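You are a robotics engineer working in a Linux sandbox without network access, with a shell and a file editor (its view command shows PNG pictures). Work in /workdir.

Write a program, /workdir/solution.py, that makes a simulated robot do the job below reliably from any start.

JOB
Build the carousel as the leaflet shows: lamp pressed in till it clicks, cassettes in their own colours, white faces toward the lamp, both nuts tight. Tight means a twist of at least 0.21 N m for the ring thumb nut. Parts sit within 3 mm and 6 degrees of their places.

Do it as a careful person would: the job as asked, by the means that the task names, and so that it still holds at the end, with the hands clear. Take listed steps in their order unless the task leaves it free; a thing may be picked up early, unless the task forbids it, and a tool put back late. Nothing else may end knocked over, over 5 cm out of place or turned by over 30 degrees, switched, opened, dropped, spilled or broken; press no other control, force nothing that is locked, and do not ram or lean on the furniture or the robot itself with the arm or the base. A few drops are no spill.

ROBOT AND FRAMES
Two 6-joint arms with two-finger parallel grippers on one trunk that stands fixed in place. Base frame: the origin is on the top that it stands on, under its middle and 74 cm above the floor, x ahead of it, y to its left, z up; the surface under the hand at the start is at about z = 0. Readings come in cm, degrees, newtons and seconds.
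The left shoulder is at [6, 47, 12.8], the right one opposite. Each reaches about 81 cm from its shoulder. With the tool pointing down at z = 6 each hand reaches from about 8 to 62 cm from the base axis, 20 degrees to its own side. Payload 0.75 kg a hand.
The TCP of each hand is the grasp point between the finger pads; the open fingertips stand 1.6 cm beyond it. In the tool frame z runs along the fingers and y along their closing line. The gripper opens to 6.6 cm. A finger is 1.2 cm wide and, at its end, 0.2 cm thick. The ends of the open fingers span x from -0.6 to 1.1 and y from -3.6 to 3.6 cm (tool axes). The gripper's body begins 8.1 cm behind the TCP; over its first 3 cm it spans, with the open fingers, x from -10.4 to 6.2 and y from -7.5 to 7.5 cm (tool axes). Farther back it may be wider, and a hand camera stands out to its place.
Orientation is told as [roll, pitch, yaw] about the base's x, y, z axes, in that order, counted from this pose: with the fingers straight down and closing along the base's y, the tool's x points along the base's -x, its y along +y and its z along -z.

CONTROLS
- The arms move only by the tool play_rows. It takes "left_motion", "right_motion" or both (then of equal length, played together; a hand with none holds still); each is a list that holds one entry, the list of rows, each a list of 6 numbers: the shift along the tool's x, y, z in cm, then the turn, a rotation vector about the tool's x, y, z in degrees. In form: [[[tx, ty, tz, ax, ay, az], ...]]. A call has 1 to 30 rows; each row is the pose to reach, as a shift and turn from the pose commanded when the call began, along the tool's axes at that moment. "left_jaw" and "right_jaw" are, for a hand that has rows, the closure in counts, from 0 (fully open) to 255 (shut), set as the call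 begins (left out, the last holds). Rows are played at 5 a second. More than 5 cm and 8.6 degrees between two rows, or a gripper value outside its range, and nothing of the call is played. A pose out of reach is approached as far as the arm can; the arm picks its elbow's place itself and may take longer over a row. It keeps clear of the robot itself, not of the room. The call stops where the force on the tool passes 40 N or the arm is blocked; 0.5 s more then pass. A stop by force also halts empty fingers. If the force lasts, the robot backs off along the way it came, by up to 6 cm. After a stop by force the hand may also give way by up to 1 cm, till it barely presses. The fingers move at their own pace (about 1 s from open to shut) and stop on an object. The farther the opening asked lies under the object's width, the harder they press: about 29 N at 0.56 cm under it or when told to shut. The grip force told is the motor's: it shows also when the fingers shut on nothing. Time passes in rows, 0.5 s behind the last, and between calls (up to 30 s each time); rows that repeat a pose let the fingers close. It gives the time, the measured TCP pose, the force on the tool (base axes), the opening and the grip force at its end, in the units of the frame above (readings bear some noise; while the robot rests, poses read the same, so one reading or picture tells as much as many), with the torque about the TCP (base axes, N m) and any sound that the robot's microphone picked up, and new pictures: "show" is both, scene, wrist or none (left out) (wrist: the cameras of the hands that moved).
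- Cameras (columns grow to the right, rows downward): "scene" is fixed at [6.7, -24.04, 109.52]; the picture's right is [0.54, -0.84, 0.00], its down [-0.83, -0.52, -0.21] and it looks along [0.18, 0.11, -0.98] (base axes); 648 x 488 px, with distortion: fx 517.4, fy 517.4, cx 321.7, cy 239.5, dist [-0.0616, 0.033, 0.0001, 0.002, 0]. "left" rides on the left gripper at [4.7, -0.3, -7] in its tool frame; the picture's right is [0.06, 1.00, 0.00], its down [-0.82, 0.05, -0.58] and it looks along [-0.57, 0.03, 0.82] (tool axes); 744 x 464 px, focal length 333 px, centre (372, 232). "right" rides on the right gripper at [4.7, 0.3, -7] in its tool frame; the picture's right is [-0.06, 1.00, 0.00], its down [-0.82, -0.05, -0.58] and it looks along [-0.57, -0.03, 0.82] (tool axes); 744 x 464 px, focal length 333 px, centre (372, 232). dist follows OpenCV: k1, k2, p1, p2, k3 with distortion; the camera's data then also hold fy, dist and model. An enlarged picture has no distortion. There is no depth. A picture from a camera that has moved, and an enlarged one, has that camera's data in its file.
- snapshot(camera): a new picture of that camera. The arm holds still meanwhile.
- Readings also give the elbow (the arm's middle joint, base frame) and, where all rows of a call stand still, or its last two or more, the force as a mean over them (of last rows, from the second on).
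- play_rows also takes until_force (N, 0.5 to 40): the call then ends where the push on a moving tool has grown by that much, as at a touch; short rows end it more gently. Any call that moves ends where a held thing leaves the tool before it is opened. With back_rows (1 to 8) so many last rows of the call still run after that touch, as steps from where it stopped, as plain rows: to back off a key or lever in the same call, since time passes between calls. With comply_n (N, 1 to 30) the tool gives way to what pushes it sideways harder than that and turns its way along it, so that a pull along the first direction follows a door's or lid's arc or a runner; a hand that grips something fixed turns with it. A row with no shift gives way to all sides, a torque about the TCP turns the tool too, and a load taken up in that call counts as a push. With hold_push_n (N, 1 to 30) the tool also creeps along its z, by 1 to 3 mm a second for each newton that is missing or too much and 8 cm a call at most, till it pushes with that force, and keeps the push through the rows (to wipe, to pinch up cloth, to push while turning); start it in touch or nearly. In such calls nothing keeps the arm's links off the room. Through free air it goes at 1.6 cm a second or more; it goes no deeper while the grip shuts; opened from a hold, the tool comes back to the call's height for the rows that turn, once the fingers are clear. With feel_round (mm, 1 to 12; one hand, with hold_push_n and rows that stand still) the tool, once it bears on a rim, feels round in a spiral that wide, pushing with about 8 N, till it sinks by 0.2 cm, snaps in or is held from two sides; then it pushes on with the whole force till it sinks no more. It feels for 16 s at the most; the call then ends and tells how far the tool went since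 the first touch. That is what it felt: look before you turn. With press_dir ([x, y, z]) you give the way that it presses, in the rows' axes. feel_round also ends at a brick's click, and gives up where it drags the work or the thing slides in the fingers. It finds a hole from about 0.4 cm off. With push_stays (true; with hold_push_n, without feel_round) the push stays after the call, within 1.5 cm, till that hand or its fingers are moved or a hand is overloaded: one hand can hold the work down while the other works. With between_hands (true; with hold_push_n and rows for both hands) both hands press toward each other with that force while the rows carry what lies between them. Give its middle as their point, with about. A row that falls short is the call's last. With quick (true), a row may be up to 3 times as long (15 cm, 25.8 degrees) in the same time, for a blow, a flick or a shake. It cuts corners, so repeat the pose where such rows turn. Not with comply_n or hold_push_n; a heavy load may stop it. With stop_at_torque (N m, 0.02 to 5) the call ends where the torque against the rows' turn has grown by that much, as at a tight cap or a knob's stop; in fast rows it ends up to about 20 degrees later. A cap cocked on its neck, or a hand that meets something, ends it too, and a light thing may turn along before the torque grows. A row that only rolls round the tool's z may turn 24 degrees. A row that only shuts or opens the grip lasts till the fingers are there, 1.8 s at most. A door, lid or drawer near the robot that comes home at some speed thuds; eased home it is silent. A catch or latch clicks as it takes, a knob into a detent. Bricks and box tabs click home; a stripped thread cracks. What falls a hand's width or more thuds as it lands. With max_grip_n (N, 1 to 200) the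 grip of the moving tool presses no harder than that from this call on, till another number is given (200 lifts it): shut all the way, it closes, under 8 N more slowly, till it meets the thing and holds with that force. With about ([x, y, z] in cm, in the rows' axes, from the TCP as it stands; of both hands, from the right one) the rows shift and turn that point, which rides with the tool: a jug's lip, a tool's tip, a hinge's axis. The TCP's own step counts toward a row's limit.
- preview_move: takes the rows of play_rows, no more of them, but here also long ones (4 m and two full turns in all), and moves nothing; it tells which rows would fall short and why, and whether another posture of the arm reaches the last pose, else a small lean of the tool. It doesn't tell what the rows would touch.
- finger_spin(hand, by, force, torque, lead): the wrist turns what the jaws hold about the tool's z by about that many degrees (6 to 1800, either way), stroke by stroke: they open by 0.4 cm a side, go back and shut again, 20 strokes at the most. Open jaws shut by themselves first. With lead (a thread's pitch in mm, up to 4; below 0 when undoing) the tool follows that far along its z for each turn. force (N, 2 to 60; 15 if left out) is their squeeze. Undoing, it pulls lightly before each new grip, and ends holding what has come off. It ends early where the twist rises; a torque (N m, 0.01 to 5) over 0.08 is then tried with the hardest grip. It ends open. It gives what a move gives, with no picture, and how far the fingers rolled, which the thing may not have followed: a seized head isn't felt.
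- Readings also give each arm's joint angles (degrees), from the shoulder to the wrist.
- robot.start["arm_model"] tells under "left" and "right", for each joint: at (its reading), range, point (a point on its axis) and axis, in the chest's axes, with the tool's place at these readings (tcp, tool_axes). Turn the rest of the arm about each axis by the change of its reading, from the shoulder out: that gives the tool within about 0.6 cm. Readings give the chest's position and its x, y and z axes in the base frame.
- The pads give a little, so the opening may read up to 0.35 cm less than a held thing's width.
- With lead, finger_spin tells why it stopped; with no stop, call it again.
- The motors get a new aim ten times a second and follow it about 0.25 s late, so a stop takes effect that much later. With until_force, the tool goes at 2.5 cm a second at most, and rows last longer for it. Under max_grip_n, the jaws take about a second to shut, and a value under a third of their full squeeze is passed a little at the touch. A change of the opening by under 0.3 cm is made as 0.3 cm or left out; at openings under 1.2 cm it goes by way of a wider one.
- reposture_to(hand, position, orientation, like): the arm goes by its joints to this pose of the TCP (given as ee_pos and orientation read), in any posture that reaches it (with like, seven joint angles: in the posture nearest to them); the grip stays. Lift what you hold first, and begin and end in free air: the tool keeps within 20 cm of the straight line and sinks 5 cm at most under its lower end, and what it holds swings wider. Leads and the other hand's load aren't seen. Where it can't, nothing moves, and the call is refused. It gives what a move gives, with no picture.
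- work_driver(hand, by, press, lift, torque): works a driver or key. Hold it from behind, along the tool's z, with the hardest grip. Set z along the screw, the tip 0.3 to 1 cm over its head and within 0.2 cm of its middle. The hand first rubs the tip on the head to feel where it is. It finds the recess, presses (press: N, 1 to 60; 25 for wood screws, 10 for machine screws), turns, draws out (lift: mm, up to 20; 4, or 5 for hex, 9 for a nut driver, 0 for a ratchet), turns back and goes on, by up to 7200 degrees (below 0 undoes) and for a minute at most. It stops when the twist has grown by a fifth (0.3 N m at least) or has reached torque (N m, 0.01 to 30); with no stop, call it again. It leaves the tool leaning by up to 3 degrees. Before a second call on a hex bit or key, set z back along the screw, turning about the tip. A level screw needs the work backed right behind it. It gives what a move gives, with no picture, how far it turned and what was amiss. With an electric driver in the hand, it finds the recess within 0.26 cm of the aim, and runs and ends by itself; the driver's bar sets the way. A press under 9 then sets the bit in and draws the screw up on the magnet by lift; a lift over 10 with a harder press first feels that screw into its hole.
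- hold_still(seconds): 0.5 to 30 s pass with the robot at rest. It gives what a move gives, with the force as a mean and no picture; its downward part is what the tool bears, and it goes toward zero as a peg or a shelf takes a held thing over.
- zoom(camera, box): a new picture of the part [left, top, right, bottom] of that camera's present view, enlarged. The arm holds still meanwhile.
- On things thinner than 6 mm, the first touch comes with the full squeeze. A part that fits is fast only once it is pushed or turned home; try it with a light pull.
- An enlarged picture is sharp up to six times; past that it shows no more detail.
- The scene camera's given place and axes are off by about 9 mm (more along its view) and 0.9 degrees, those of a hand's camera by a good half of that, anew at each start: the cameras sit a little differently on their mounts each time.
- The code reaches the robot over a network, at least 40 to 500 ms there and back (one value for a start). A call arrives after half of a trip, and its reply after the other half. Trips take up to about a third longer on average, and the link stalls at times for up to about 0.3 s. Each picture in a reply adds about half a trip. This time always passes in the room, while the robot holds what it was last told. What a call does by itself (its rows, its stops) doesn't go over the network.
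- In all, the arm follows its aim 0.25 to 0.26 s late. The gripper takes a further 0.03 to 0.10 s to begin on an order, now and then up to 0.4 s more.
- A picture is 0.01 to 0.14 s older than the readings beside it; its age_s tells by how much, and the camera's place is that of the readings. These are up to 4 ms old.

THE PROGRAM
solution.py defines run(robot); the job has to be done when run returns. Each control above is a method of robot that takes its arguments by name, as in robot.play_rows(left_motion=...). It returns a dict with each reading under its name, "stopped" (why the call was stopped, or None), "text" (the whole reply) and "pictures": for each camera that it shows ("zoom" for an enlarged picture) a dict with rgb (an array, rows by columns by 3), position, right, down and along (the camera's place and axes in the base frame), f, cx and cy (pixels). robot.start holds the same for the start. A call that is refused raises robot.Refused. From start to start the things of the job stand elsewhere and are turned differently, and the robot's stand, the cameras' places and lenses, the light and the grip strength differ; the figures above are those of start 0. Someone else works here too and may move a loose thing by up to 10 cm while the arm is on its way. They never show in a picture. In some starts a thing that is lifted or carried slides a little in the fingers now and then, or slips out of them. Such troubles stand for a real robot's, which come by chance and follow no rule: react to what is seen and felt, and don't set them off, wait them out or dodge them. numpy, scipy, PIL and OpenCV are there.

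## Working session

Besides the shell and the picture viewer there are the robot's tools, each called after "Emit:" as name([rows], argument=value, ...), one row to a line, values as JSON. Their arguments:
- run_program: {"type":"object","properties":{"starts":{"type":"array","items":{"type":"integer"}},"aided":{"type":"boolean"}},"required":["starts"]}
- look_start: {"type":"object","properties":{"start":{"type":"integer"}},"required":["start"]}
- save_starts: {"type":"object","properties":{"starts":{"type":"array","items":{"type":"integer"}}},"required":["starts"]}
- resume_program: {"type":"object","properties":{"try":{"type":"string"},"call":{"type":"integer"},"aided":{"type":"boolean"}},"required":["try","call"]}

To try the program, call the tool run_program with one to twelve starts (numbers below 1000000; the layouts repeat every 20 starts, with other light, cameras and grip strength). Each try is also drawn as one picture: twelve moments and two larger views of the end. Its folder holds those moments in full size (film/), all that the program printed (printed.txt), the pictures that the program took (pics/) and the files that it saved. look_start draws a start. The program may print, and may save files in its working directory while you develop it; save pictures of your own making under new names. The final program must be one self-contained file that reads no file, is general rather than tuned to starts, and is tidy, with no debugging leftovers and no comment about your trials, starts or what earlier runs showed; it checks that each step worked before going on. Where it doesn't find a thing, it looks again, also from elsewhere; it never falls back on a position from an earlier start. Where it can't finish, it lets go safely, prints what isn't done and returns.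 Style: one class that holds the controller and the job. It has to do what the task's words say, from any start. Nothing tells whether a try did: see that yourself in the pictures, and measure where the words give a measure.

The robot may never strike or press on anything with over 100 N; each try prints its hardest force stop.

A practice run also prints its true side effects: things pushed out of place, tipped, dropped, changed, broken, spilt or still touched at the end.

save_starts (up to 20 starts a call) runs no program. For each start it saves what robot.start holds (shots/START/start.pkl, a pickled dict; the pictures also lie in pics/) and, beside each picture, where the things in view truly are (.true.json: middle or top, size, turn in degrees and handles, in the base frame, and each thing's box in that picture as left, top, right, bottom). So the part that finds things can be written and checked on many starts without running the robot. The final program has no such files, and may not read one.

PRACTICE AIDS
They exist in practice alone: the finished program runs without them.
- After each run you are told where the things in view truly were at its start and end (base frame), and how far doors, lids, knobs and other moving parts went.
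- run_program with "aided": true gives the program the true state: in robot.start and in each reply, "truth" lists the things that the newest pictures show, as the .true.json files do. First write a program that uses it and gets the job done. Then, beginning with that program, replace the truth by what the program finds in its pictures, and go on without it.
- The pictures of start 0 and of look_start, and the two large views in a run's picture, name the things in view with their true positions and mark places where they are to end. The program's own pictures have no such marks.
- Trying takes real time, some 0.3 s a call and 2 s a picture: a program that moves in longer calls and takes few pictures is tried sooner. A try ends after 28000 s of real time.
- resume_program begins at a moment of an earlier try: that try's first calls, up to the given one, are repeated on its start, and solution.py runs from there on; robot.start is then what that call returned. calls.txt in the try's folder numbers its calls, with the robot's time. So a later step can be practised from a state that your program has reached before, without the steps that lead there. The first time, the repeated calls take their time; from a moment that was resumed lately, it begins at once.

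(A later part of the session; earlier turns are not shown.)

```bash
cd /workdir; cat dev/p6_ctrl.py; cat dev/p5_things.py
```

```text
# ---------------------------------------------------------------- the controller and the job

class Carousel:
    """Drives the robot's arms and cameras, and builds the carousel with them."""

    def __init__(self, robot):
        self.robot = robot
        self.left, self.right = self.arms = [make_arm(name, robot.start) for name in ("left", "right")]
        self.read(robot.start)
        for arm in self.arms:
            arm.aim = arm.q + slack(arm, arm.q)[0]
        self.base = make_thing("base", base_model())
        self.lamp, self.sleeve, self.ring = make_lamp(), make_sleeve(), make_ring()
        self.cassettes = [make_cassette(colour) for colour in SLOT_ANGLES]
        self.nuts = [make_nut("first nut", 1), make_nut("second nut", -1)]
        self.parts = [self.lamp, *self.cassettes, self.sleeve, self.ring, *self.nuts]
        self.scene = Record(error=np.eye(4), tint=np.ones(3))
        self.sightings, self.views, self.clicked, self.reply = [], [], False, None

    # ------------------------------------------------------------ moving

    def read(self, reply):
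        for arm in self.arms:
            attitude = Rotation.from_euler("xyz", reply[arm.name + "_orientation"], degrees=True).as_matrix() @ DOWN
            arm.q = refine(arm, np.array(reply[arm.name + "_joint angles"])[JOINTS], pose(attitude, reply[arm.name + "_ee_pos"]))
            arm.width, arm.force = reply[arm.name + "_width"], np.array(reply[arm.name + "_ft_force"])

    def call(self, control, **arguments):
        reply = getattr(self.robot, control)(**arguments)
        self.read(reply)
        sounds = reply["text"].partition("heard:")[2].partition("\n")[0]
        self.clicked |= "snap" in sounds or "click" in sounds
        return reply

    def play(self, arm, aims, opening=None, **options):
        """Play joint commands as rows; False if the call was stopped."""
        if opening is not None:
            options[arm.name + "_jaw"] = int(np.clip(round((OPEN - opening) / OPEN * 255), 0, 255))
        for first in range(0, len(aims), 20):
            origin = inv(forward(arm, arm.aim)[0])
            steps = [origin @ forward(arm, aim)[0] for aim in aims[first:first + 20]]
            options[arm.name + "_motion"] = [[[*map(float, step[:3, 3]), *map(float, rotvec(step))] for step in steps]]
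            self.reply = self.call("play_rows", **options)
            arm.aim = aims[first:first + 20][-1]
            if self.reply["stopped"]:
                arm.aim = arm.q + slack(arm, arm.q)[0]
                return False
        return True

    def follow(self, arm, path, rest=0, **options):
        """Lead the joints along a path, each commanded beyond it by its friction's slack."""
        middle, half = slack(arm, arm.q)
        side, last, aims = np.zeros(6), arm.q, []
        for q in path:
            going = np.abs(q - last) > 0.05
            side, last = np.where(going, np.sign(q - last), side), np.where(going, q, last)
            middle, half = slack(arm, q)
            aims.append(last + middle + half * side)
        start = arm.q
        done = self.play(arm, spaced(arm, [arm.aim] + aims) + aims[-1:] * rest, **options)
        if done:
            middle, half = slack(arm, arm.q)
            offset = arm.aim - arm.q - middle
            offset += 0.6 * (side * (arm.q - start) > 0.25) * (half * side - offset)
            arm.aim = arm.q + middle + np.clip(offset, -half, half)
        return done

    def move(self, arm, T, pace=3.0, pivot=(0, 0, 0), **options):
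        """Move the tool to T so that its pivot goes in a straight line, `pace` cm a row."""
        start, path = tool_pose(arm) @ shift(*pivot), [arm.q]
        step = gap(within_reach(arm, T, pivot, 1.1) @ shift(*pivot), start)
        count = int(max(2, np.ceil(norm(step[:3]) / pace), np.ceil(norm(step[3:]) / 6)))
        for share in np.linspace(0, 1, count + 1)[1:]:
            between = nudge(start, step * share) @ shift(*-np.array(pivot))
            path.append(solve(arm, within_reach(arm, between, pivot, 1.4), path[-1]))
            if path[-1] is None:
                raise Trouble(f"the {arm.name} arm can't reach {T[:3, 3].round()}")
        return self.follow(arm, path[1:], **options)

    def swing(self, arm, T, **options):
        """Move the tool to T by its joints, at an evenly changing height."""
        goal, start = solve(arm, T), tool_pose(arm)
        if goal is None:
            raise Trouble(f"the {arm.name} arm can't reach {T[:3, 3].round()}")
        path, count = [], int(max(2, np.abs(goal - arm.q).max() / 7.5, norm(gap(T, start)[:3]) / 3.5))
        for share in np.linspace(0, 1, count + 1)[1:]:
            q = arm.q + (goal - arm.q) * share
            between = tool_pose(arm, q)
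            between[2, 3] = max(between[2, 3], start[2, 3] + (T[2, 3] - start[2, 3]) * share)
            raised = solve(arm, between, q)
            path.append(q if raised is None else raised)
        return self.follow(arm, path, **options)

    def settle(self, arm, T, point=(0, 0, 0), within=0.07, tries=4):
        """Step down to T, correcting on the way, until a point that rides with the tool lies where T puts it.

        Coming from above leaves the joints' friction set for going on straight down.
        """
        for _ in range(tries):
            for height in (0.5, 0.25, 0):
                self.move(arm, shift(z=height) @ T, pivot=point)
            miss = gap(T @ shift(*point), tool_pose(arm) @ shift(*point))
            if norm(miss[:2]) < within and (norm(miss[3:]) < 8 * within or stretch(arm, T) > 1):
                break

    def descend(self, arm, T, pace, newtons):
        """Go down to T, on past the joints' friction but not past an obstacle; how far above T the tool stays."""
        newtons += 2.5 * np.clip(stretch(arm, T) + 6.5, 0, 5)
        above = tool_pose(arm)[2, 3] - T[2, 3] + 0.5
        while not self.move(arm, T, pace, until_force=newtons):
            before, above = above, tool_pose(arm)[2, 3] - T[2, 3]
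            if above > before - 0.2 or above < 0.3:
                return above
        return 0.0

    def push(self, arm, newtons, point):
        """Press straight down for a moment through a point in the tool's frame, then ease off."""
        relaxed = arm.q + slack(arm, arm.q)[0]
        beyond = strain(arm, [0, 0, -newtons], point)
        self.play(arm, spaced(arm, [arm.aim] + [relaxed + beyond * share for share in (0.25, 0.5, 0.7, 0.85, 1, 1, 1)]))
        self.play(arm, spaced(arm, [arm.aim] + [arm.q + slack(arm, arm.q)[0] + beyond * share for share in (0.5, 0)]))

    def roll(self, arm, angle, step=24.0, rest=0, **options):
        """Turn the tool about its own axis alone, `step` degrees a row; False if the call was stopped."""
        count = int(np.ceil(abs(angle) / step))
        rows = [[0, 0, 0, 0, 0, float(wrap(angle * min(k + 1, count) / count))] for k in range(count + rest)]
        self.reply = self.call("play_rows", **{arm.name + "_motion": [rows]}, **options)
        arm.aim = arm.q + slack(arm, arm.q)[0] if self.reply["stopped"] else arm.aim + [0, 0, 0, 0, 0, angle]
        return not self.reply["stopped"]

    def grip(self, arm, opening, **options):
        self.play(arm, [arm.aim], opening, **options)

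    # ------------------------------------------------------------ looking

    def look(self, arm):
        picture = self.robot.snapshot(camera=arm.name)["pictures"][arm.name]
        view = make_view(picture)
        view.arm, view.tint, view.width = arm, arm.tint, arm.width
        arm.q = view.q = refine(arm, arm.q, view.pose @ inv(arm.told_mount))
        self.place_view(view)
        hide_fingers(view, view.tool, arm.width)
        return view

    def place_view(self, view):
        view.tool = tool_pose(view.arm, view.q)
        view.pose = view.tool @ view.arm.mount

    def look_from_above(self):
        view = make_view(self.robot.snapshot(camera="scene")["pictures"]["scene"])
        view.pose, view.tint = self.scene.error @ view.pose, self.scene.tint
        for arm in self.arms:
            T, _, joints = forward(arm, arm.q + arm.offsets)
            spine = [joints[0], joints[1], joints[2], joints[4], apply(T, [0, 0, -7])]
            for a, b in zip(spine, spine[1:]):
                hide(view, project(view, np.array([a, b])), int(3.5 * view.f / norm(b - view.pose[:3, 3])))
        return view

    def viewpoint(self, arm, target, facing, pitch, distance):
        """A tool pose from which the clear part of the hand's picture is filled by the target."""
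        T = hand_pose((0, 0, 0), facing, pitch)
        T[:3, 3] = target - apply(T, arm.mount[:3, 3] + distance * unit(np.array([-0.28, 0, 1])))
        return within_reach(arm, T, apply(inv(T), target))

    def find_fingers(self, arm):
        """See where the camera sits on its gripper."""
        self.play(arm, [arm.aim], 3.0, show="wrist")
        picture = self.reply["pictures"][arm.name]
        arm.told_mount = arm.mount = inv(forward(arm, arm.q)[0]) @ camera_pose(picture)
        for opening in (3.0, OPEN):
            self.grip(arm, opening)
            view = make_view(self.robot.snapshot(camera=arm.name)["pictures"][arm.name])
            view.pose = arm.mount
            found = fit(view, fingers_model(arm.width), np.eye(4), [0.5] * 6, 40)
            if found.share > 0.5:
                self.sightings.append(Record(arm=arm, q=None, seen=inv(view.pose) @ found.pose))
                arm.mount = shift(*-found.pose[:3, 3]) @ arm.mount

    def calibrate(self):
        """Find the joint offsets and camera mounts that best agree with all sightings; gives the worst misfit."""
        anchor = level(self.base.pose)

        def misfit(x):
            for arm, own in zip(self.arms, x[:24].reshape(2, 12)):
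                arm.offsets, arm.mount = own[:6], nudge(arm.told_mount, own[6:])
            self.base.pose = nudge(anchor, np.r_[x[24:26], 0, 0, 0, x[26]])
            misses = [x[:24] / np.tile(np.repeat([1.5, 3.0, 0.4, 0.5], 3), 2), x[24:] / 20]
            for s in self.sightings:
                if s.q is None:
                    misses.append(gap(s.arm.mount @ s.seen, np.eye(4)) / np.repeat([0.05, 0.5], 3))
                else:
                    misses.append(gap(tool_pose(s.arm, s.q) @ s.arm.mount @ s.seen, self.base.pose) / np.repeat([0.06, 0.15], 3))
            return np.concatenate(misses)

        best = least_squares(misfit, np.zeros(27), max_nfev=8)
        return np.abs(misfit(best.x)[27:]).max(initial=0)


# ---------------------------------------------------------------- the things: how each is found, held and placed

OPEN = 6.61
FLOOR, CLEAR_HEIGHT, LEAFLET_FOOT, TRUNK_RADIUS = 0.3, 16.0, 51.0, 7.0
TABLE = np.array([[x, y, 0] for x in np.arange(8, 60, 0.6) for y in np.arange(-74, 38, 0.6)])
DETOUR = 4.0  # the drawback of setting a thing down on the way
NUT_HOLD = 2.05  # how high above its foot a nut is held
STROKE = 144.0  # the wrist's roll to either side in turning a nut
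TIGHT = 0.28  # N m; the slow stroke that stops at this twist ends about a third above it
BASE_SHOTS = {"right": ((0, 0, 32), (-90, 0, 32), (-45, 20, 32), (45, 20, 32), (100, 0, 32)),
              "left": ((0, 25, 38), (-50, 10, 36), (50, 10, 36))}  # facing, pitch, distance
LOOKOUTS = {"right": ((25, 30, -60), (0, 24, 0), (-25, 30, 60)),
            "left": ((25, 28, 20), (55, 42, 35), (72, 40, -40))}  # azimuth and distance from the shoulder, facing
Trouble = RuntimeError


def round_about(radius, z, count=8):
    return polar(radius, np.arange(count) * 360 / count, z)


def upright(*heights):
    return np.array([[0, 0, z] for z in heights])


def stance(place, yaws, probes, tilt=0.5, turning=False):
    """A way to rest on the bench, with the probes that look for it; `turning` ones are tried at several yaws."""
    return Record(place=place, yaws=yaws, probes=probes, turns=np.arange(0, 180, 15) if turning else [0],
                  spread=[1, 1, 0.3 + tilt / 8, tilt, tilt, 6 if len(yaws) > 1 else 0.01])


def grasps_from_above(height, facings, pitches=(0,), leans=(0,), slides=(0,)):
    """Tool poses in a thing's frame, each with its drawback."""
    return [(shift(slide, 0, height) @ hand_pose((0, 0, 0), facing, pitch) @ turn(x=side),
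             abs(pitch) / 8 + abs(side) + abs(slide)) for facing in facings for pitch in pitches for side in leans for slide in slides]


def lying(radius, length, probes, sides=(1,)):
    """The stances of a long thing that has fallen over; its top then lies toward -y for the first side."""
    return [stance(shift(z=FLOOR + radius) @ turn(x=90 * side) @ shift(z=-length / 2), np.arange(0, 360, 15), probes, 6, True)
            for side in sides]


def along(places, z, y=(0,)):
    return np.array([[x, aside, z] for x in places for aside in y], float)


def make_thing(name, shape, stances=(), grasps=(), width=0.0, spare=0.0, goals=(), entry=0.0, leeway=0.12, round_sided=True):
    """`width` is what the fingers hold, `spare` how much wider they open, `entry` the height at which it meets its place."""
    return Record(name=name, shape=shape, stances=stances, grasps=grasps, width=width, spare=spare, goals=goals, entry=entry,
                  leeway=leeway, round_sided=round_sided, pose=None, stance=None, seat=None, view=None, failed=[], not_at=[])


def make_cassette(colour):
    standing = [(colour, upright(10), 1), (colour, upright(1.8, 4, 6, 7.8), 0.8), (colour, round_about(2.9, 10), -1)]
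    fallen = [(colour, along((-4.3, -3, -1, 1, 3, 4.3), 1), 1),
              (colour, np.r_[along((-3, 0, 3), 0.5, (-3, 3)), along((-6.5, 6.5), 0.5)], -1)]
    stances = [stance(shift(z=FLOOR), np.arange(0, 360, 15), standing), *lying(0.6, 10, fallen, (1, -1))]
    grasps = grasps_from_above(9.2, (0, 180), (0, -12, 12, -24, 24), (0, -4, 4), (0, -0.6, 0.6))
    return make_thing(colour + " cassette", cassette_model(colour), stances, grasps, 1.2, 1.3, [slot(colour)], SLOT_TOP,
                      round_sided=False)


def make_lamp():
    probes = [("brass", upright(10.2), 1), ("white", upright(9, 2.2), 0.5), ("brass", round_about(1.3, 10), -1)]
    grasps = grasps_from_above(9.6, np.arange(0, 360, 15), np.arange(0, 41, 4))
    return make_thing("lamp", lamp_model(), [stance(shift(z=0.6), [0], probes)], grasps, 1.85, 1.75,
                      [turn(z=yaw) @ shift(z=2.2) for yaw in range(0, 360, 15)], SOCKET_TOP)


def make_sleeve():
    probes = [("black", round_about(2.15, 11.2), 1), ("amber", upright(3.5, 5.5, 7.5), 0.8),
              ("black", round_about(3.2, 11), -0.7)]
    grasps = grasps_from_above(11.0, np.arange(0, 360, 15), np.arange(0, 31, 6))
    return make_thing("filter sleeve", sleeve_model(), [stance(shift(z=FLOOR), [0], probes)], grasps, 4.6, 1.6,
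                      [turn(z=yaw) @ shift(z=PLATE_TOP) for yaw in range(0, 360, 15)], 2.77)


def make_ring():
    probes = [("edge", round_about(radius, z, 16), 1) for radius, z in ((8.7, 1.7), (6.58, 1.7), (2.8, 3.3))]
    probes += [("edge", round_about(7.65, 1.7, 16), -1.5), ("edge", round_about(4.7, 1.7), -0.5)]
    grasps = grasps_from_above(2.65, (90, 270), (0, -10, 10))
    return make_thing("top ring", ring_model(), [stance(shift(z=0.9), np.arange(0, 180, 10), probes, 5)], grasps, 5.7, 1.0,
                      [turn(z=yaw) @ shift(z=POST_TOP) for yaw in (0, 180)], STUD_TOP, 0.06)


def make_nut(name, side):
    probes = [("brass", upright(2.0), 1), ("white", round_about(1.0, 2.0), 0.5), ("brass", round_about(1.1, 2.0), -1.5)]
    grasps = grasps_from_above(NUT_HOLD, np.arange(0, 360, 18), (0, 10, 20, 30))
    goals = [shift(PITCH_RADIUS * side, 0, POST_TOP + 0.96) @ turn(z=yaw) for yaw in range(0, 360, 15)]
    return make_thing(name, nut_model(), [stance(shift(z=FLOOR), np.arange(0, 72, 12), probes)], grasps, 2.95, 1.3,
                      goals, STUD_TOP, 0.06)


def grasps_for(thing, place):
    """The grasps for a thing at a place. One that has fallen over is taken with a lean that helps to stand it up."""
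    if lean(place) < 45:
        return thing.grasps
    footward, grasps = heading(-place[:3, 2]), []
    half = thing.width / 2 if thing.round_sided else np.abs(place[2, :2]) @ thing.shape.size[:2] / 2
    for below in (0.8,) if thing.round_sided else (1.5, 3.0, 4.5):
        for about, pitch in ((0, 42), (0, 32), (0, 20), (180, -32), (180, -20)):
            rise = max(0.3 + 0.5 * abs(np.sin(np.radians(pitch))) - half, -1.0)
            tip = apply(place, [0, 0, thing.shape.size[2] - below - abs(pitch) / 60]) + [0, 0, rise]
            T = hand_pose(tip, footward + about, pitch) @ shift(-0.3, 0, -FINGERTIP[2])
            grasps.append((inv(place) @ T, (45 - abs(pitch)) / 8 + below / 5))
    return grasps


def span(thing, grasp):
    """How wide a thing is between the fingers."""
    return thing.width if thing.round_sided or abs(grasp[1, 1]) > 0.7 else thing.shape.size[0]


def gape(thing, grasp):
    return min(OPEN, span(thing, grasp) + thing.spare)


def same_way(thing, T):
    """Of the poses that look like T, the one nearest to the thing's last known pose."""
    yaws = thing.stance.yaws
    period = 1 if len(yaws) == 1 else yaws[-1] + yaws[1]
    turned = heading(T[:3, 0]) - heading(thing.pose[:3, 0])
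    return T @ turn(z=wrap(turned, period) - turned) if period < 360 else T


def best_sweeps(view, shape, poses, shifts, count):
    """The most promising poses, each at its best shift."""
    score = sweep(view, shape, poses, shifts)
    return [shift(*shifts[score[i].argmax()]) @ poses[i] for i in np.argsort(-score.max(1))[:count]]


def recognise(view, thing, how, spot, reach, guesses=()):
    """Fit a thing, resting in that stance, within `reach` cm of a spot on the bench."""
    poses = [shift(*spot[:2]) @ turn(z=yaw) @ how.place for yaw in how.yaws]
    best = Record(share=-1.0)
    for start in [*guesses, *best_sweeps(view, thing.shape, poses, grid(reach, 0.3), 4)]:
        pixels = 0.45 * view.f / norm(apply(start, thing.shape.middle) - view.pose[:3, 3])
        found = fit(view, thing.shape, start, how.spread, pixels, about=shift(*spot[:2]))
        if not thing.round_sided and facing_margin(view, thing, found.pose) < 0:
            found = fit(view, thing.shape, found.pose @ turn(z=180), how.spread, 3, about=shift(*spot[:2]))
        found.stance = how
        if how.probes[0][0] in TINGES:
            vivid = coloured(view, thing.shape, found.pose, how.probes[0][0])
            found.share *= float(ramp(vivid, 0.15, 0.5) if thing.round_sided else ramp(vivid, 0.45, 0.75))
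        best = best_of(best, found)
        if best.share > 0.75:
            break
    return best


def facing_margin(view, thing, T):
    """By how much the view favours a cassette's white face being where T has it, not on the other side."""
    pixels, made_of, _ = surface(view, thing.shape, T)
    flipped, made_of_flipped, _ = surface(view, thing.shape, T @ turn(z=180))
    white = likeness(view, "white") * (1 - likeness(view, thing.stances[0].probes[0][0]))
    front, back = (pick(white, at[stuffs == STUFFS.index("white")]) - 0.5 for at, stuffs in ((pixels, made_of), (flipped, made_of_flipped)))
    return float((front.sum() - back.sum()) / (len(front) + len(back) + 15) * 2)


def find(thing, views, cells):
    """The best fit of a thing at any of the cells, or None."""
    best, best_support = None, 0.0
    for how in thing.stances:
        stuff, points, _ = how.probes[0]
        likely = cells[vote(views, cells, [(stuff, points.mean(0, keepdims=True), 1)]) > 0.1] if len(how.turns) > 1 else cells
        if not len(likely):
            continue
        score = np.max([vote(views, likely, [(stuff, apply(turn(z=yaw), points), weight) for stuff, points, weight in how.probes])
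                        for yaw in how.turns], 0)
        for spot in likely[peaks(likely, score, 4, 2.5)]:
            box = apply(shift(*spot) @ how.place, thing.shape.points[::7])
            worth = [shows(view, project(view, box)).mean() ** 3 * view.f / norm(box[0] - view.pose[:3, 3]) for view in views]
            fits = [recognise(views[i], thing, how, spot, 1.2) for i in np.argsort(worth)[::-1][:3] if worth[i] > 1]
            support = sum(max(0, found.share - 0.3) for found in fits)
            if support > best_support:
                best, best_support = best_of(*fits), support
            if best_support > 0.6:
                return best
    return best if best_support > 0.15 else None


def find_base(view, shape, cells):
    """The base's fit at one of the cells, found by the colours of its slots."""
    def probes(yaw):
        return [(colour, apply(turn(z=yaw) @ slot(colour), along((-1.2, 1.2), 1.2)), 1 / 8) for colour in SLOT_ANGLES]

    yaws = np.arange(0, 360, 10)
    scores = np.array([vote([view], cells, probes(yaw)) for yaw in yaws])
    best = Record(pose=None, share=0.0)
    for index in peaks(cells, scores.max(0), 3, 4):
        near = [shift(*cells[index]) @ turn(z=yaws[scores[:, index].argmax()] + more) for more in (-8, -4, 0, 4, 8)]
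        best = best_of(best, fit(view, shape, best_sweeps(view, shape, near, grid(1.5, 0.3), 1)[0], [2, 2, 2, 4, 4, 6], 14))
        if best.share > 0.5:
            break
    return best


def gripper_points(opening):
    """Points all over the fingers and the underside of the gripper, in the tool's frame."""
    fingers = [[x, side * (opening / 2 + y), z] for side in (-1, 1) for z, y, back, front in
               ((1.6, 0.25, -0.3, 0.9), (0.6, 0.65, -0.7, 1.1), (-0.5, 1.1, -1.1, 1.3), (-1.5, 1.55, -1.5, 1.5), (-4.5, 2.5, -2.7, 2.7))
               for x in (back, (back + front) / 2, front)]
    rail = [[x, y, -8.1] for x in (-2.2, 2.2) for y in np.linspace(-7.5, 7.5, 9)]
    housings = [[x, y * side, z] for x, y, z in ((5.2, 1.2, -6), (6.2, 1.2, -7.2), (-6, 2.8, -8.1), (-10.4, 2.8, -9.3))
                for side in (-1, 0, 1)]
    return np.r_[fingers, rail, housings, round_about(3.5, -14), round_about(3.5, -20)]


def clutter(view, thing, grasp):
    """The share of the place where the fingers come down that is crossed by other things' edges."""
    points = np.stack(np.meshgrid(np.arange(-0.6, 1.2, 0.2), span(thing, grasp) / 2 + np.arange(0.15, 1.5, 0.15), (1.6, 0.9, 0.2)), -1)
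    points = apply(thing.pose @ grasp, np.concatenate([points, points * [1, -1, 1]]).reshape(-1, 3))
    own = Record(hidden=np.zeros_like(view.hidden))
    hide(own, project(view, apply(thing.pose, thing.shape.points)))
    pixels = project(view, points)
    return float(np.mean(pick(likeness(view, "edge"), pixels) * shows(view, pixels) * (pick(own.hidden, pixels) == 0)))


def distance_to(thing, T, points):
    """How far the nearest of the points lies outside the thing's bounds."""
    local, half = apply(inv(T), points) - thing.shape.middle, thing.shape.size / 2
    if thing.round_sided:
        local, half = np.c_[norm(local[:, :2]), local[:, 2]], half[1:]
    beyond = np.abs(local) - half
    return float((norm(np.maximum(beyond, 0)) + np.minimum(beyond.max(1), 0)).min())
```

```bash
cd /workdir; cat mk.sh rs.sh lg.sh an.py; cat dev/dbg.py dev/s_all.py dev/z_run.py; ./mk.sh
```

```text
#!/bin/bash
# mk.sh [script]: debug build; mk.sh final: the real thing
cd /workdir
if [ "$1" = final ]; then cat dev/p[1-9]*.py dev/z_run.py > solution.py
else (echo "import time"; cat dev/p[1-9]*.py dev/dbg.py dev/${1:-s_all}.py) > solution.py; fi
python3 -c "import solution"; rm -rf __pycache__
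#!/bin/bash
# rs.sh run[_start] call [script]: build for resuming
s='*'; [[ $1 == *_* ]] && s=${1#*_}
cd /workdir; ./mk.sh $3; echo "RESUME = '$(ls -d /workdir/runs/$(printf %03d ${1%%_*})_start$s | head -1)/ck_$2.pkl'" >> solution.py
#!/bin/bash
# lg.sh run[_start] [from-pattern] [n] [width]
s='*'; [[ $1 == *_* ]] && s=${1#*_}
d=$(ls -d /workdir/runs/$(printf %03d ${1%%_*})_start$s | head -1)
awk -v p="${2:-plan}" '$0~p{f=1} f' $d/log.txt | grep -v -e calibrate -e 'settle True' -e '  grip ' | sed 's/  */ /g; s/ cassette//g; s/ F \[[^]]*\]//' | cut -c1-${4:-170} | head -${3:-60}
# an.py RUN[_start] : anomalies of each start
import sys,glob,re
a=sys.argv[1].split('_');n=int(sys.argv[2]) if len(sys.argv)>2 else 14
for d in sorted(glob.glob('/workdir/runs/%03d_start%s'%(int(a[0]),a[1] if len(a)>1 else '*'))):
    try: L=open(d+'/log.txt').read().split('\n')
    except Exception: print(d[14:],'no log'); continue
    out=[];prev=''
    for l in L:
        s=re.sub(r' F \[[^]]*\]','',re.sub(' +',' ',l)).replace(' cassette','').strip()
        w=s.split(' ')
        bad=False
        if len(w)>3 and w[2]=='fit':
            m=re.search(r'v\d+ .*? (-?\d\.\d\d) \[(.*)\]',s);v=[float(x) for x in m[2].split()];sh=float(m[1]);d3=sum(x*x for x in v[:3])**.5
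            lim={'see_load':.45,'see_base':.9,'take':.8,'inspect':1.8,'regrip':.5}.get(w[3],9)
            bad=sh<.45 or d3>lim or (w[3]=='see_load' and max(map(abs,v[3:]))>4)
            s=s[:s.index('[')]+str([round(x,1) for x in v]).replace(',','')
        elif 'False' in s and not s.split(' ')[2] in('plan','settle','locate'): bad=True
        elif len(w)>2 and w[2] in('search','stand_up','NOTE') or 'Error' in s or 'left the tool' in s or ('heard' in s and 'snap' not in s): bad=True
        elif len(w)>2 and w[2]=='locate' and 'False' in s: bad=True
        elif 'stopped' in s and 'FORCE' not in s and 'torque grew' not in s: bad=True
        if bad: out.append(re.sub(r'^(\d+) \S+',r'\1',s)[:120])
    print('==',d[14:],re.sub(' +',' ',L[-2])[:60],len(out))
    for s in out[:n]: print('  ',s)


# ---- development hooks
import pickle, traceback, inspect as _inspect
EVENTS, LINES, CLOCK = [], [], [0, 0]
def note(*a):
    LINES.append('%4d %6.1f ' % tuple(CLOCK) + ' '.join(np.array2string(x, precision=2, suppress_small=True, max_line_width=200) if isinstance(x, np.ndarray) else '%.2f' % x if isinstance(x, float) else str(x) for x in a))
    open('log.txt', 'a').write(LINES[-1] + '\n')
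class Spy:
    def __init__(s, robot): s.r = robot; s.start = robot.start; s.Refused = robot.Refused
    def __getattr__(s, name):
        def f(**k):
            r = getattr(s.r, name)(**k); CLOCK[0] += 1; CLOCK[1] = r.get('clock', CLOCK[1])
            known = ('clock', 'left', 'right', 'chest')
            extra = [l for l in r['text'].split('\n') if l and not l.startswith(known)]
            if name not in ('snapshot', 'zoom') and (r['stopped'] or extra or name != 'play_rows'): note('   <', name, ' | '.join(extra).replace('the commanded pose now lies on the row\'s line, as far along as the tool got', '').replace('the force on the tool changed by as much as was asked', 'FORCE')[:500])
            return r
        return f
_make_view, _fit, VIEWS = make_view, fit, []
def _freeze(v):
    l = v.live
    if l is not None: v.data = dict(f=l.f, centre=l.centre, size=l.size, pose=l.pose, tint=l.tint, hidden=cv2.imencode('.png', l.hidden)[1], tool=getattr(l, 'tool', None), arm=getattr(getattr(l, 'arm', None), 'name', 'scene'), q=getattr(l, 'q', None)); v.live = None
def make_view(p):
    for old in VIEWS[:-3]:
        if old.live is not None and not any(old.live is v for v in JOB[0].views) and JOB[0].lamp.pose is not None: _freeze(old)
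    v = _make_view(p); v.id = len(VIEWS); VIEWS.append(Record(jpg=cv2.imencode('.png', v.rgb.astype(np.uint8))[1], call=CLOCK[0], live=v)); return v
JOB = []
def _event(view, shape, start, r, who, show):
    name = next((t.name for t in JOB[0].parts + [JOB[0].base] if t.shape is shape), 'fingers')
    EVENTS.append((view.id, name, who, start, r.pose, r.share, view.pose))
    if show: note('   fit', who, 'v%d' % view.id, name, r.share, gap(r.pose, start))
def fit(view, shape, start, *a, **k):
    r = _fit(view, shape, start, *a, **k)
    who = _inspect.stack(0)[1].function
    if who != 'refit': _event(view, shape, start, r, who, who not in ('recognise', 'find_fingers', 'sight_base', 'find_base'))
    return r
_recognise = recognise
def recognise(view, thing, how, spot, reach, guesses=()):
    r = _recognise(view, thing, how, spot, reach, guesses)
    if len(guesses): _event(view, thing.shape, guesses[0], r, 'inspect', True)
    return r
_refit = refit
def refit(view, shape, start, *a, **k):
    r = _refit(view, shape, start, *a, **k); _event(view, shape, start, r, _inspect.stack(0)[1].function, True); return r
def spy_on(name):
    f = getattr(Carousel, name)
    def g(s, *a, **k):
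        r = f(s, *a, **k)
        d = [x.name for x in a if hasattr(x, 'name')]
        if name == 'plan':
            if r.arm and _inspect.stack(0)[1].function == 'fetch': note(name, *d, r.arm.name, r.direct, r.cost, 'grasp', r.grasp[:3, 3], 'tilt', 180 - lean(r.grasp))
        elif name == 'settle':
            pt = a[2] if len(a) > 2 else (0, 0, 0); note('   settle', norm(gap(a[1] @ shift(*pt), tool_pose(a[0]) @ shift(*pt))[:2]) < .12, gap(a[1] @ shift(*pt), tool_pose(a[0]) @ shift(*pt)))
        elif name == 'locate': note(name, *d, r and a[0].pose[:3, 3], r and heading(a[0].pose[:3, 0]), r and lean(a[0].pose))
        elif name == 'calibrate': note(name, r, s.left.offsets, s.right.offsets)
        elif name == 'grip': note('   grip', a[1], '->', a[0].width)
        elif name == 'see_load': note('   load', r, *([a[0].grip[:3, 3], rotvec(a[0].grip)] if r else []), a[0].width)
        else: note(name, *d, r, 'F', s.right.force)
        return r
    setattr(Carousel, name, g)
for _n in 'plan settle locate calibrate grip see_load inspect take set_down bring_over lower descend insert search free_spot push press_in screw_on regrip in_place drop_in find_base_again learn_arms'.split():
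    if hasattr(Carousel, _n): spy_on(_n)
TRACE = []
_play = Carousel.play
def _p(s, arm, *a, **k):
    r = _play(s, arm, *a, **k); TRACE.append((CLOCK[0], arm.name, r, arm.aim.copy(), arm.q.copy(), arm.force.copy(), np.array(s.reply[arm.name + '_torque']))); return r
Carousel.play = _p
def checkpoint(job):
    d = {k: v for k, v in job.__dict__.items() if k not in ('robot', 'reply', 'views')}
    pickle.dump((d, [Record(**{**v.__dict__, 'maps': {}, 'rgb': v.rgb.astype(np.uint8), 'arm': None}) for v in job.views]), open('ck_%d.pkl' % CLOCK[0], 'wb')); note('CHECKPOINT')
def restore(job, path):
    d, job.views = pickle.load(open(path, 'rb'))
    def merge(new, old, keys):
        for k in keys: setattr(new, k, getattr(old, k))
    twin = {o.name: n for n, o in zip(job.parts, d['parts'])}
    for n, o in zip(job.parts + [job.base], d['parts'] + [d['base']]):
        merge(n, o, ('pose', 'seat')); n.stance = None if o.stance is None else n.stances[[x is o.stance for x in o.stances].index(True)]
    for n, o in zip(job.arms, d['arms']):
        merge(n, o, [k for k in o.__dict__ if k != 'load']); n.load = o.load and twin[o.load.name]
    job.scene = d['scene']; job.sightings = d['sightings']
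    for s in job.sightings: s.arm = job.arms[s.arm.name == 'right']
    CLOCK[0] = int(path.split('_')[-1][:-4])
RESUME = None
def run(robot):
    t0 = time.time(); spy = Spy(robot)
    if RESUME: spy.start = {**pickle.load(open('/workdir/shots/0/start.pkl', 'rb')), **robot.start}
    job = Carousel(spy); JOB.append(job)
    if RESUME: restore(job, RESUME)
    try: script(job)
    except Exception: note(traceback.format_exc()[-900:]); print(LINES[-1].strip().split('\n')[-1])
    import resource; note('real', time.time() - t0, 'MB', resource.getrusage(0).ru_maxrss // 1024)
    pickle.dump((TRACE, [Record(**{**a.__dict__, 'load': None}) for a in job.arms]), open('trace.pkl', 'wb'))
    for v in VIEWS: _freeze(v)
    pickle.dump((VIEWS, EVENTS, [v.id for v in job.views], job.base.pose, [(a.offsets, a.mount) for a in job.arms]), open('dbg.pkl', 'wb'))
def script(job):
    insert = job.insert
    job.insert = lambda part: part.seat is None and (checkpoint(job), insert(part))
    if RESUME: job.survey = lambda: None
    job.build()


def run(robot):
    Carousel(robot).build()
```

Emit:
run_program(starts=[13,14,15,16,17])

```text
start 13: the program ran to its end; ended at 87 s after 48 calls; force stops 0; side effects: none; picture: runs/027_start13/film.png
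truly, at the start (base frame, cm): carousel base middle [30.2, -26.1, 7.2], turned -95.0 degrees; red strip cassette middle [34.9, 6.7, 5.5], turned -146.0 degrees; orange strip cassette middle [44.8, -56.0, 5.5], turned -90.0 degrees; yellow strip cassette middle [25.4, -8.8, 5.5], turned 16.0 degrees; green strip cassette middle [26.3, -43.6, 5.5], turned -138.0 degrees; teal strip cassette middle [44.8, -62.0, 5.5], turned -90.0 degrees; blue strip cassette middle [38.8, 11.2, 5.5], turned -4.0 degrees; purple strip cassette middle [44.8, -50.0, 5.5], turned -90.0 degrees; brown strip cassette middle [24.3, 11.4, 5.5], turned 173.0 degrees; filter sleeve middle [37.7, -2.2, 6.1], turned -159.0 degrees; carousel top ring middle [29.3, -61.0, 2.2], turned 89.0 degrees; arc lamp middle [43.5, -5.0, 5.7], turned -90.0 degrees; ring thumb nut middle [45.8, 11.3, 1.4], turned -82.0 degrees; ring thumb nut middle [23.6, -1.5, 1.4], turned -25.0 degrees; lamp tray middle [35.0, 1.0, 1.1], turned -90.0 degrees; light carousel leaflet middle [62.1, -25.1, 13.3], turned -91.0 degrees
truly, at the end (base frame, cm): carousel base middle [30.2, -26.1, 7.2], turned -95.0 degrees; red strip cassette middle [34.9, 6.7, 5.5], turned -146.0 degrees; orange strip cassette middle [44.8, -56.0, 5.5], turned -90.0 degrees; yellow strip cassette middle [25.4, -8.8, 5.5], turned 16.0 degrees; green strip cassette middle [26.3, -43.6, 5.5], turned -138.0 degrees; teal strip cassette middle [44.8, -62.0, 5.5], turned -90.0 degrees; blue strip cassette middle [38.8, 11.2, 5.5], turned -4.0 degrees; purple strip cassette middle [44.8, -50.0, 5.5], turned -90.0 degrees; brown strip cassette middle [24.3, 11.4, 5.5], turned 173.0 degrees; filter sleeve middle [37.7, -2.2, 6.1], turned -159.0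 degrees; carousel top ring middle [29.3, -61.0, 2.2], turned 89.0 degrees; arc lamp middle [43.5, -5.0, 5.7], turned -90.0 degrees; ring thumb nut middle [45.8, 11.3, 1.4], turned -82.0 degrees; ring thumb nut middle [23.6, -1.5, 1.4], turned -25.0 degrees; ring tray middle [35.0, -53.0, 1.1], turned -90.0 degrees; teal test t-shirt middle [50.0, 30.6, 2.8], its own corners (two of the hem, then the upper outer ends) [[56.3, 28.8, 0.2], [53.4, 37.5, 0.2], [50.4, 40.2, 0.1], [54.4, 22.4, 0.1]], the middle of its top edge [40.0, 32.7, 0.2], 20% lying open
AttributeError: Can't get local object 'script.<locals>.<lambda>'

start 14: the program ran to its end; ended at 91 s after 47 calls; force stops 0; side effects: none; picture: runs/027_start14/film.png
truly, at the start (base frame, cm): carousel base middle [39.1, -15.6, 7.2], turned -97.0 degrees; red strip cassette middle [39.0, 1.3, 5.5], turned 109.0 degrees; orange strip cassette middle [44.8, -46.0, 5.5], turned -90.0 degrees; yellow strip cassette middle [28.6, 21.7, 5.5], turned -136.0 degrees; green strip cassette middle [44.8, -34.0, 5.5], turned -90.0 degrees; teal strip cassette middle [44.8, -52.0, 5.5], turned -90.0 degrees; blue strip cassette middle [38.6, 22.0, 5.5], turned 168.0 degrees; purple strip cassette middle [47.7, -39.4, 5.5], turned -62.0 degrees; brown strip cassette middle [37.4, 14.6, 5.5], turned -104.0 degrees; filter sleeve middle [26.1, 6.5, 6.1], turned 70.0 degrees; carousel top ring middle [29.0, -40.7, 2.2], turned 21.0 degrees; arc lamp middle [44.4, 5.4, 5.7], turned -87.0 degrees; ring thumb nut middle [46.5, 21.9, 1.4], turned 83.0 degrees; ring thumb nut middle [37.4, 7.9, 1.4], turned 81.0 degrees; lamp tray middle [35.6, 11.0, 1.1], turned -87.0 degrees; teal test t-shirt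 middle [50.0, 40.6, 2.8], its own corners (two of the hem, then the upper outer ends) [[56.3, 38.8, 0.2], [53.4, 47.5, 0.2], [50.4, 50.2, 0.1], [54.4, 32.4, 0.1]], the middle of its top edge [40.0, 42.7, 0.2], 20% lying open
truly, at the end (base frame, cm): carousel base middle [39.1, -15.6, 7.2], turned -97.0 degrees; red strip cassette middle [39.0, 1.3, 5.5], turned 109.0 degrees; orange strip cassette middle [44.8, -46.0, 5.5], turned -90.0 degrees; yellow strip cassette middle [28.6, 21.7, 5.5], turned -136.0 degrees; green strip cassette middle [44.8, -34.0, 5.5], turned -90.0 degrees; teal strip cassette middle [44.8, -52.0, 5.5], turned -90.0 degrees; blue strip cassette middle [38.6, 22.0, 5.5], turned 168.0 degrees; purple strip cassette middle [47.7, -39.4, 5.5], turned -62.0 degrees; brown strip cassette middle [37.4, 14.6, 5.5], turned -104.0 degrees; filter sleeve middle [26.1, 6.5, 6.1], turned 70.0 degrees; carousel top ring middle [29.0, -40.7, 2.2], turned 21.0 degrees; arc lamp middle [44.4, 5.4, 5.7], turned -87.0 degrees; ring thumb nut middle [46.5, 21.9, 1.4], turned 83.0 degrees; ring thumb nut middle [37.4, 7.9, 1.4], turned 81.0 degrees; ring tray middle [35.0, -43.0, 1.1], turned -90.0 degrees; teal test t-shirt middle [50.0, 40.6, 2.8], its own corners (two of the hem, then the upper outer ends) [[56.3, 38.8, 0.2], [53.4, 47.5, 0.2], [50.4, 50.2, 0.1], [54.4, 32.4, 0.1]], the middle of its top edge [40.0, 42.7, 0.2], 20% lying open
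AttributeError: Can't get local object 'script.<locals>.<lambda>'

start 15: the program ran to its end; ended at 77 s after 48 calls; force stops 0; side effects: none; picture: runs/027_start15/film.png
truly, at the start (base frame, cm): carousel base middle [30.1, -21.1, 7.2], turned -91.0 degrees; red strip cassette middle [23.5, -5.0, 5.5], turned -141.0 degrees; orange strip cassette middle [47.9, -57.4, 5.5], turned 103.0 degrees; yellow strip cassette middle [38.1, -4.2, 5.5], turned -63.0 degrees; green strip cassette middle [47.8, -43.0, 5.5], turned 72.0 degrees; teal strip cassette middle [44.8, -57.0, 5.5], turned -90.0 degrees; blue strip cassette middle [30.0, -5.6, 5.5], turned -2.0 degrees; purple strip cassette middle [48.1, -48.9, 5.5], turned 100.0 degrees; brown strip cassette middle [21.8, 5.9, 5.5], turned -98.0 degrees; filter sleeve middle [40.8, 16.3, 6.1], turned 108.0 degrees; carousel top ring middle [30.4, -45.8, 2.4], turned 168.0 degrees; arc lamp middle [43.5, 0.0, 5.7], turned -90.0 degrees; ring thumb nut middle [36.7, 2.0, 1.4], turned 77.0 degrees; ring thumb nut middle [28.9, 10.8, 1.4], turned 19.0 degrees; lamp tray middle [35.0, 6.0, 1.1], turned -90.0 degrees; light carousel leaflet middle [62.1, -15.2, 13.3], turned -87.0 degrees
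truly, at the end (base frame, cm): carousel base middle [30.1, -21.1, 7.2], turned -91.0 degrees; red strip cassette middle [23.5, -5.0, 5.5], turned -141.0 degrees; orange strip cassette middle [47.9, -57.4, 5.5], turned 103.0 degrees; yellow strip cassette middle [38.1, -4.2, 5.5], turned -63.0 degrees; green strip cassette middle [47.8, -43.0, 5.5], turned 72.0 degrees; teal strip cassette middle [44.8, -57.0, 5.5], turned -90.0 degrees; blue strip cassette middle [30.0, -5.6, 5.5], turned -2.0 degrees; purple strip cassette middle [48.1, -48.9, 5.5], turned 100.0 degrees; brown strip cassette middle [21.8, 5.9, 5.5], turned -98.0 degrees; filter sleeve middle [40.8, 16.3, 6.1], turned 108.0 degrees; carousel top ring middle [30.4, -45.8, 2.4], turned 168.0 degrees; arc lamp middle [43.5, 0.0, 5.7], turned -90.0 degrees; ring thumb nut middle [36.7, 2.0, 1.4], turned 77.0 degrees; ring thumb nut middle [28.9, 10.8, 1.4], turned 19.0 degrees; ring tray middle [35.0, -48.0, 1.1], turned -90.0 degrees; teal test t-shirt middle [50.0, 35.6, 2.8], its own corners (two of the hem, then the upper outer ends) [[56.3, 33.8, 0.2], [53.4, 42.5, 0.2], [50.4, 45.2, 0.1], [54.4, 27.4, 0.1]], the middle of its top edge [40.0, 37.7, 0.2], 20% lying open
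AttributeError: Can't get local object 'script.<locals>.<lambda>'

start 16: the program ran to its end; ended at 82 s after 49 calls; force stops 0; side effects: none; picture: runs/027_start16/film.png
truly, at the start (base frame, cm): carousel base middle [26.5, -20.3, 7.2], turned 96.0 degrees; red strip cassette middle [28.9, -4.7, 5.5], turned 119.0 degrees; orange strip cassette middle [44.8, -51.0, 5.5], turned -90.0 degrees; yellow strip cassette middle [23.6, -4.2, 5.5], turned -32.0 degrees; green strip cassette middle [44.8, -39.0, 5.5], turned -90.0 degrees; teal strip cassette middle [48.2, -58.6, 5.5], turned -96.0 degrees; blue strip cassette middle [37.2, -1.4, 5.5], turned -154.0 degrees; purple strip cassette middle [44.8, -45.0, 5.5], turned -90.0 degrees; brown strip cassette middle [37.7, 8.9, 5.5], turned 89.0 degrees; filter sleeve middle [45.6, 15.2, 6.1], turned 149.0 degrees; carousel top ring middle [28.7, -56.4, 2.5], turned 32.0 degrees; arc lamp middle [43.5, 0.0, 5.7], turned -90.0 degrees; ring thumb nut middle [28.5, 14.1, 1.4], turned 86.0 degrees; ring thumb nut middle [22.8, 4.5, 1.4], turned -52.0 degrees; lamp tray middle [35.0, 6.0, 1.1], turned -90.0 degrees; light carousel leaflet middle [63.0, -19.3, 13.3], turned -89.0 degrees
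truly, at the end (base frame, cm): carousel base middle [26.5, -20.3, 7.2], turned 96.0 degrees; red strip cassette middle [28.9, -4.7, 5.5], turned 119.0 degrees; orange strip cassette middle [44.8, -51.0, 5.5], turned -90.0 degrees; yellow strip cassette middle [23.6, -4.2, 5.5], turned -32.0 degrees; green strip cassette middle [44.8, -39.0, 5.5], turned -90.0 degrees; teal strip cassette middle [48.2, -58.6, 5.5], turned -96.0 degrees; blue strip cassette middle [37.2, -1.4, 5.5], turned -154.0 degrees; purple strip cassette middle [44.8, -45.0, 5.5], turned -90.0 degrees; brown strip cassette middle [37.7, 8.9, 5.5], turned 89.0 degrees; filter sleeve middle [45.6, 15.2, 6.1], turned 149.0 degrees; carousel top ring middle [28.7, -56.4, 2.5], turned 32.0 degrees; arc lamp middle [43.5, 0.0, 5.7], turned -90.0 degrees; ring thumb nut middle [28.5, 14.1, 1.4], turned 86.0 degrees; ring thumb nut middle [22.8, 4.5, 1.4], turned -52.0 degrees; ring tray middle [34.9, -48.0, 1.1], turned -90.0 degrees; teal test t-shirt middle [50.0, 35.6, 2.8], its own corners (two of the hem, then the upper outer ends) [[56.3, 33.8, 0.2], [53.4, 42.5, 0.2], [50.4, 45.2, 0.1], [54.4, 27.4, 0.1]], the middle of its top edge [40.0, 37.7, 0.2], 20% lying open
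AttributeError: Can't get local object 'script.<locals>.<lambda>'

start 17: the program ran to its end; ended at 98 s after 49 calls; force stops 0; side effects: none; picture: runs/027_start17/film.png
truly, at the start (base frame, cm): carousel base middle [22.2, -17.8, 7.2], turned 93.0 degrees; red strip cassette middle [32.5, 2.0, 5.5], turned -90.0 degrees; orange strip cassette middle [46.5, -47.5, 5.5], turned 95.0 degrees; yellow strip cassette middle [37.7, 0.4, 5.5], turned 138.0 degrees; green strip cassette middle [44.8, -34.0, 5.5], turned -90.0 degrees; teal strip cassette middle [44.8, -52.0, 5.5], turned -90.0 degrees; blue strip cassette middle [28.8, 0.4, 5.5], turned -26.0 degrees; purple strip cassette middle [44.8, -40.0, 5.5], turned -90.0 degrees; brown strip cassette middle [38.2, 10.6, 5.5], turned -166.0 degrees; filter sleeve middle [39.2, 18.8, 6.1], turned -32.0 degrees; carousel top ring middle [30.5, -43.0, 2.5], turned -90.0 degrees; arc lamp middle [43.5, 5.0, 5.7], turned -90.0 degrees; ring thumb nut middle [18.0, 23.6, 0.9], turned 65.0 degrees; ring thumb nut middle [22.3, 16.3, 1.4], turned -25.0 degrees; lamp tray middle [35.0, 11.0, 1.1], turned -90.0 degrees; light carousel leaflet middle [62.5, -15.1, 13.3], turned -93.0 degrees
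truly, at the end (base frame, cm): carousel base middle [22.2, -17.8, 7.2], turned 93.0 degrees; red strip cassette middle [32.5, 2.0, 5.5], turned -90.0 degrees; orange strip cassette middle [46.5, -47.5, 5.5], turned 95.0 degrees; yellow strip cassette middle [37.7, 0.4, 5.5], turned 138.0 degrees; green strip cassette middle [44.8, -34.0, 5.5], turned -90.0 degrees; teal strip cassette middle [44.8, -52.0, 5.5], turned -90.0 degrees; blue strip cassette middle [28.8, 0.4, 5.5], turned -26.0 degrees; purple strip cassette middle [44.8, -40.0, 5.5], turned -90.0 degrees; brown strip cassette middle [38.2, 10.6, 5.5], turned -166.0 degrees; filter sleeve middle [39.2, 18.8, 6.1], turned -32.0 degrees; carousel top ring middle [30.5, -43.0, 2.5], turned -90.0 degrees; arc lamp middle [43.5, 5.0, 5.7], turned -90.0 degrees; ring thumb nut middle [18.0, 23.6, 0.9], turned 65.0 degrees; ring thumb nut middle [22.3, 16.3, 1.4], turned -25.0 degrees; ring tray middle [35.0, -43.0, 1.1], turned -90.0 degrees; teal test t-shirt middle [50.0, 40.6, 2.8], its own corners (two of the hem, then the upper outer ends) [[56.3, 38.8, 0.2], [53.4, 47.5, 0.2], [50.4, 50.2, 0.1], [54.4, 32.4, 0.1]], the middle of its top edge [40.0, 42.7, 0.2], 20% lying open
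AttributeError: Can't get local object 'script.<locals>.<lambda>'
```

```bash
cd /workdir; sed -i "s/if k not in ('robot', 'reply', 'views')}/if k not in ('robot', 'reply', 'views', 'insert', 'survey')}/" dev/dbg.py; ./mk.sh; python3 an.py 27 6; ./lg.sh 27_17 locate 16
```

```text
== 027_start13  48 86.3 real 63.97 MB 273 1
   AttributeError: Can't get local object 'script.<locals>.<lambda>'
== 027_start14  47 90.6 real 64.18 MB 277 1
   AttributeError: Can't get local object 'script.<locals>.<lambda>'
== 027_start15  48 76.9 real 65.55 MB 273 1
   AttributeError: Can't get local object 'script.<locals>.<lambda>'
== 027_start16  49 81.8 real 67.75 MB 273 1
   AttributeError: Can't get local object 'script.<locals>.<lambda>'
== 027_start17  49 97.2 real 66.02 MB 274 1
   AttributeError: Can't get local object 'script.<locals>.<lambda>'
 49 97.2 locate lamp [44.18 5.1 0.62] 0.00 0.16
 49 97.2 locate brown [38.86 10.4 0.41] -163.50 0.15
 49 97.2 locate purple [ 45.6 -39.81 0.58] -90.47 0.11
 49 97.2 locate blue [29.46 0.4 0.33] -26.31 0.09
 49 97.2 locate teal [ 45.61 -51.81 0.69] -90.68 0.14
 49 97.2 locate green [ 45.62 -34.02 0.47] -88.37 0.20
 49 97.2 locate yellow [38.78 0.94 0.14] 139.84 0.29
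 49 97.2 locate orange [ 47.57 -47.34 0.28] 95.57 0.05
 49 97.2 locate red [33.42 2.44 0.27] 88.89 0.78
 49 97.2 locate filter sleeve [40.21 19.08 0.13] -0.00 0.70
 49 97.2 locate top ring [ 31.25 -42.84 1.4 ] 89.96 0.29
 49 97.2 locate first nut [23.2 16.86 0.3 ] 52.81 0.10
 49 97.2 locate second nut [18.96 23.77 0.28] -3.96 0.04
 49 97.2 ast):
 File "solution.py", line 1681, in run
 try: script(job)
```

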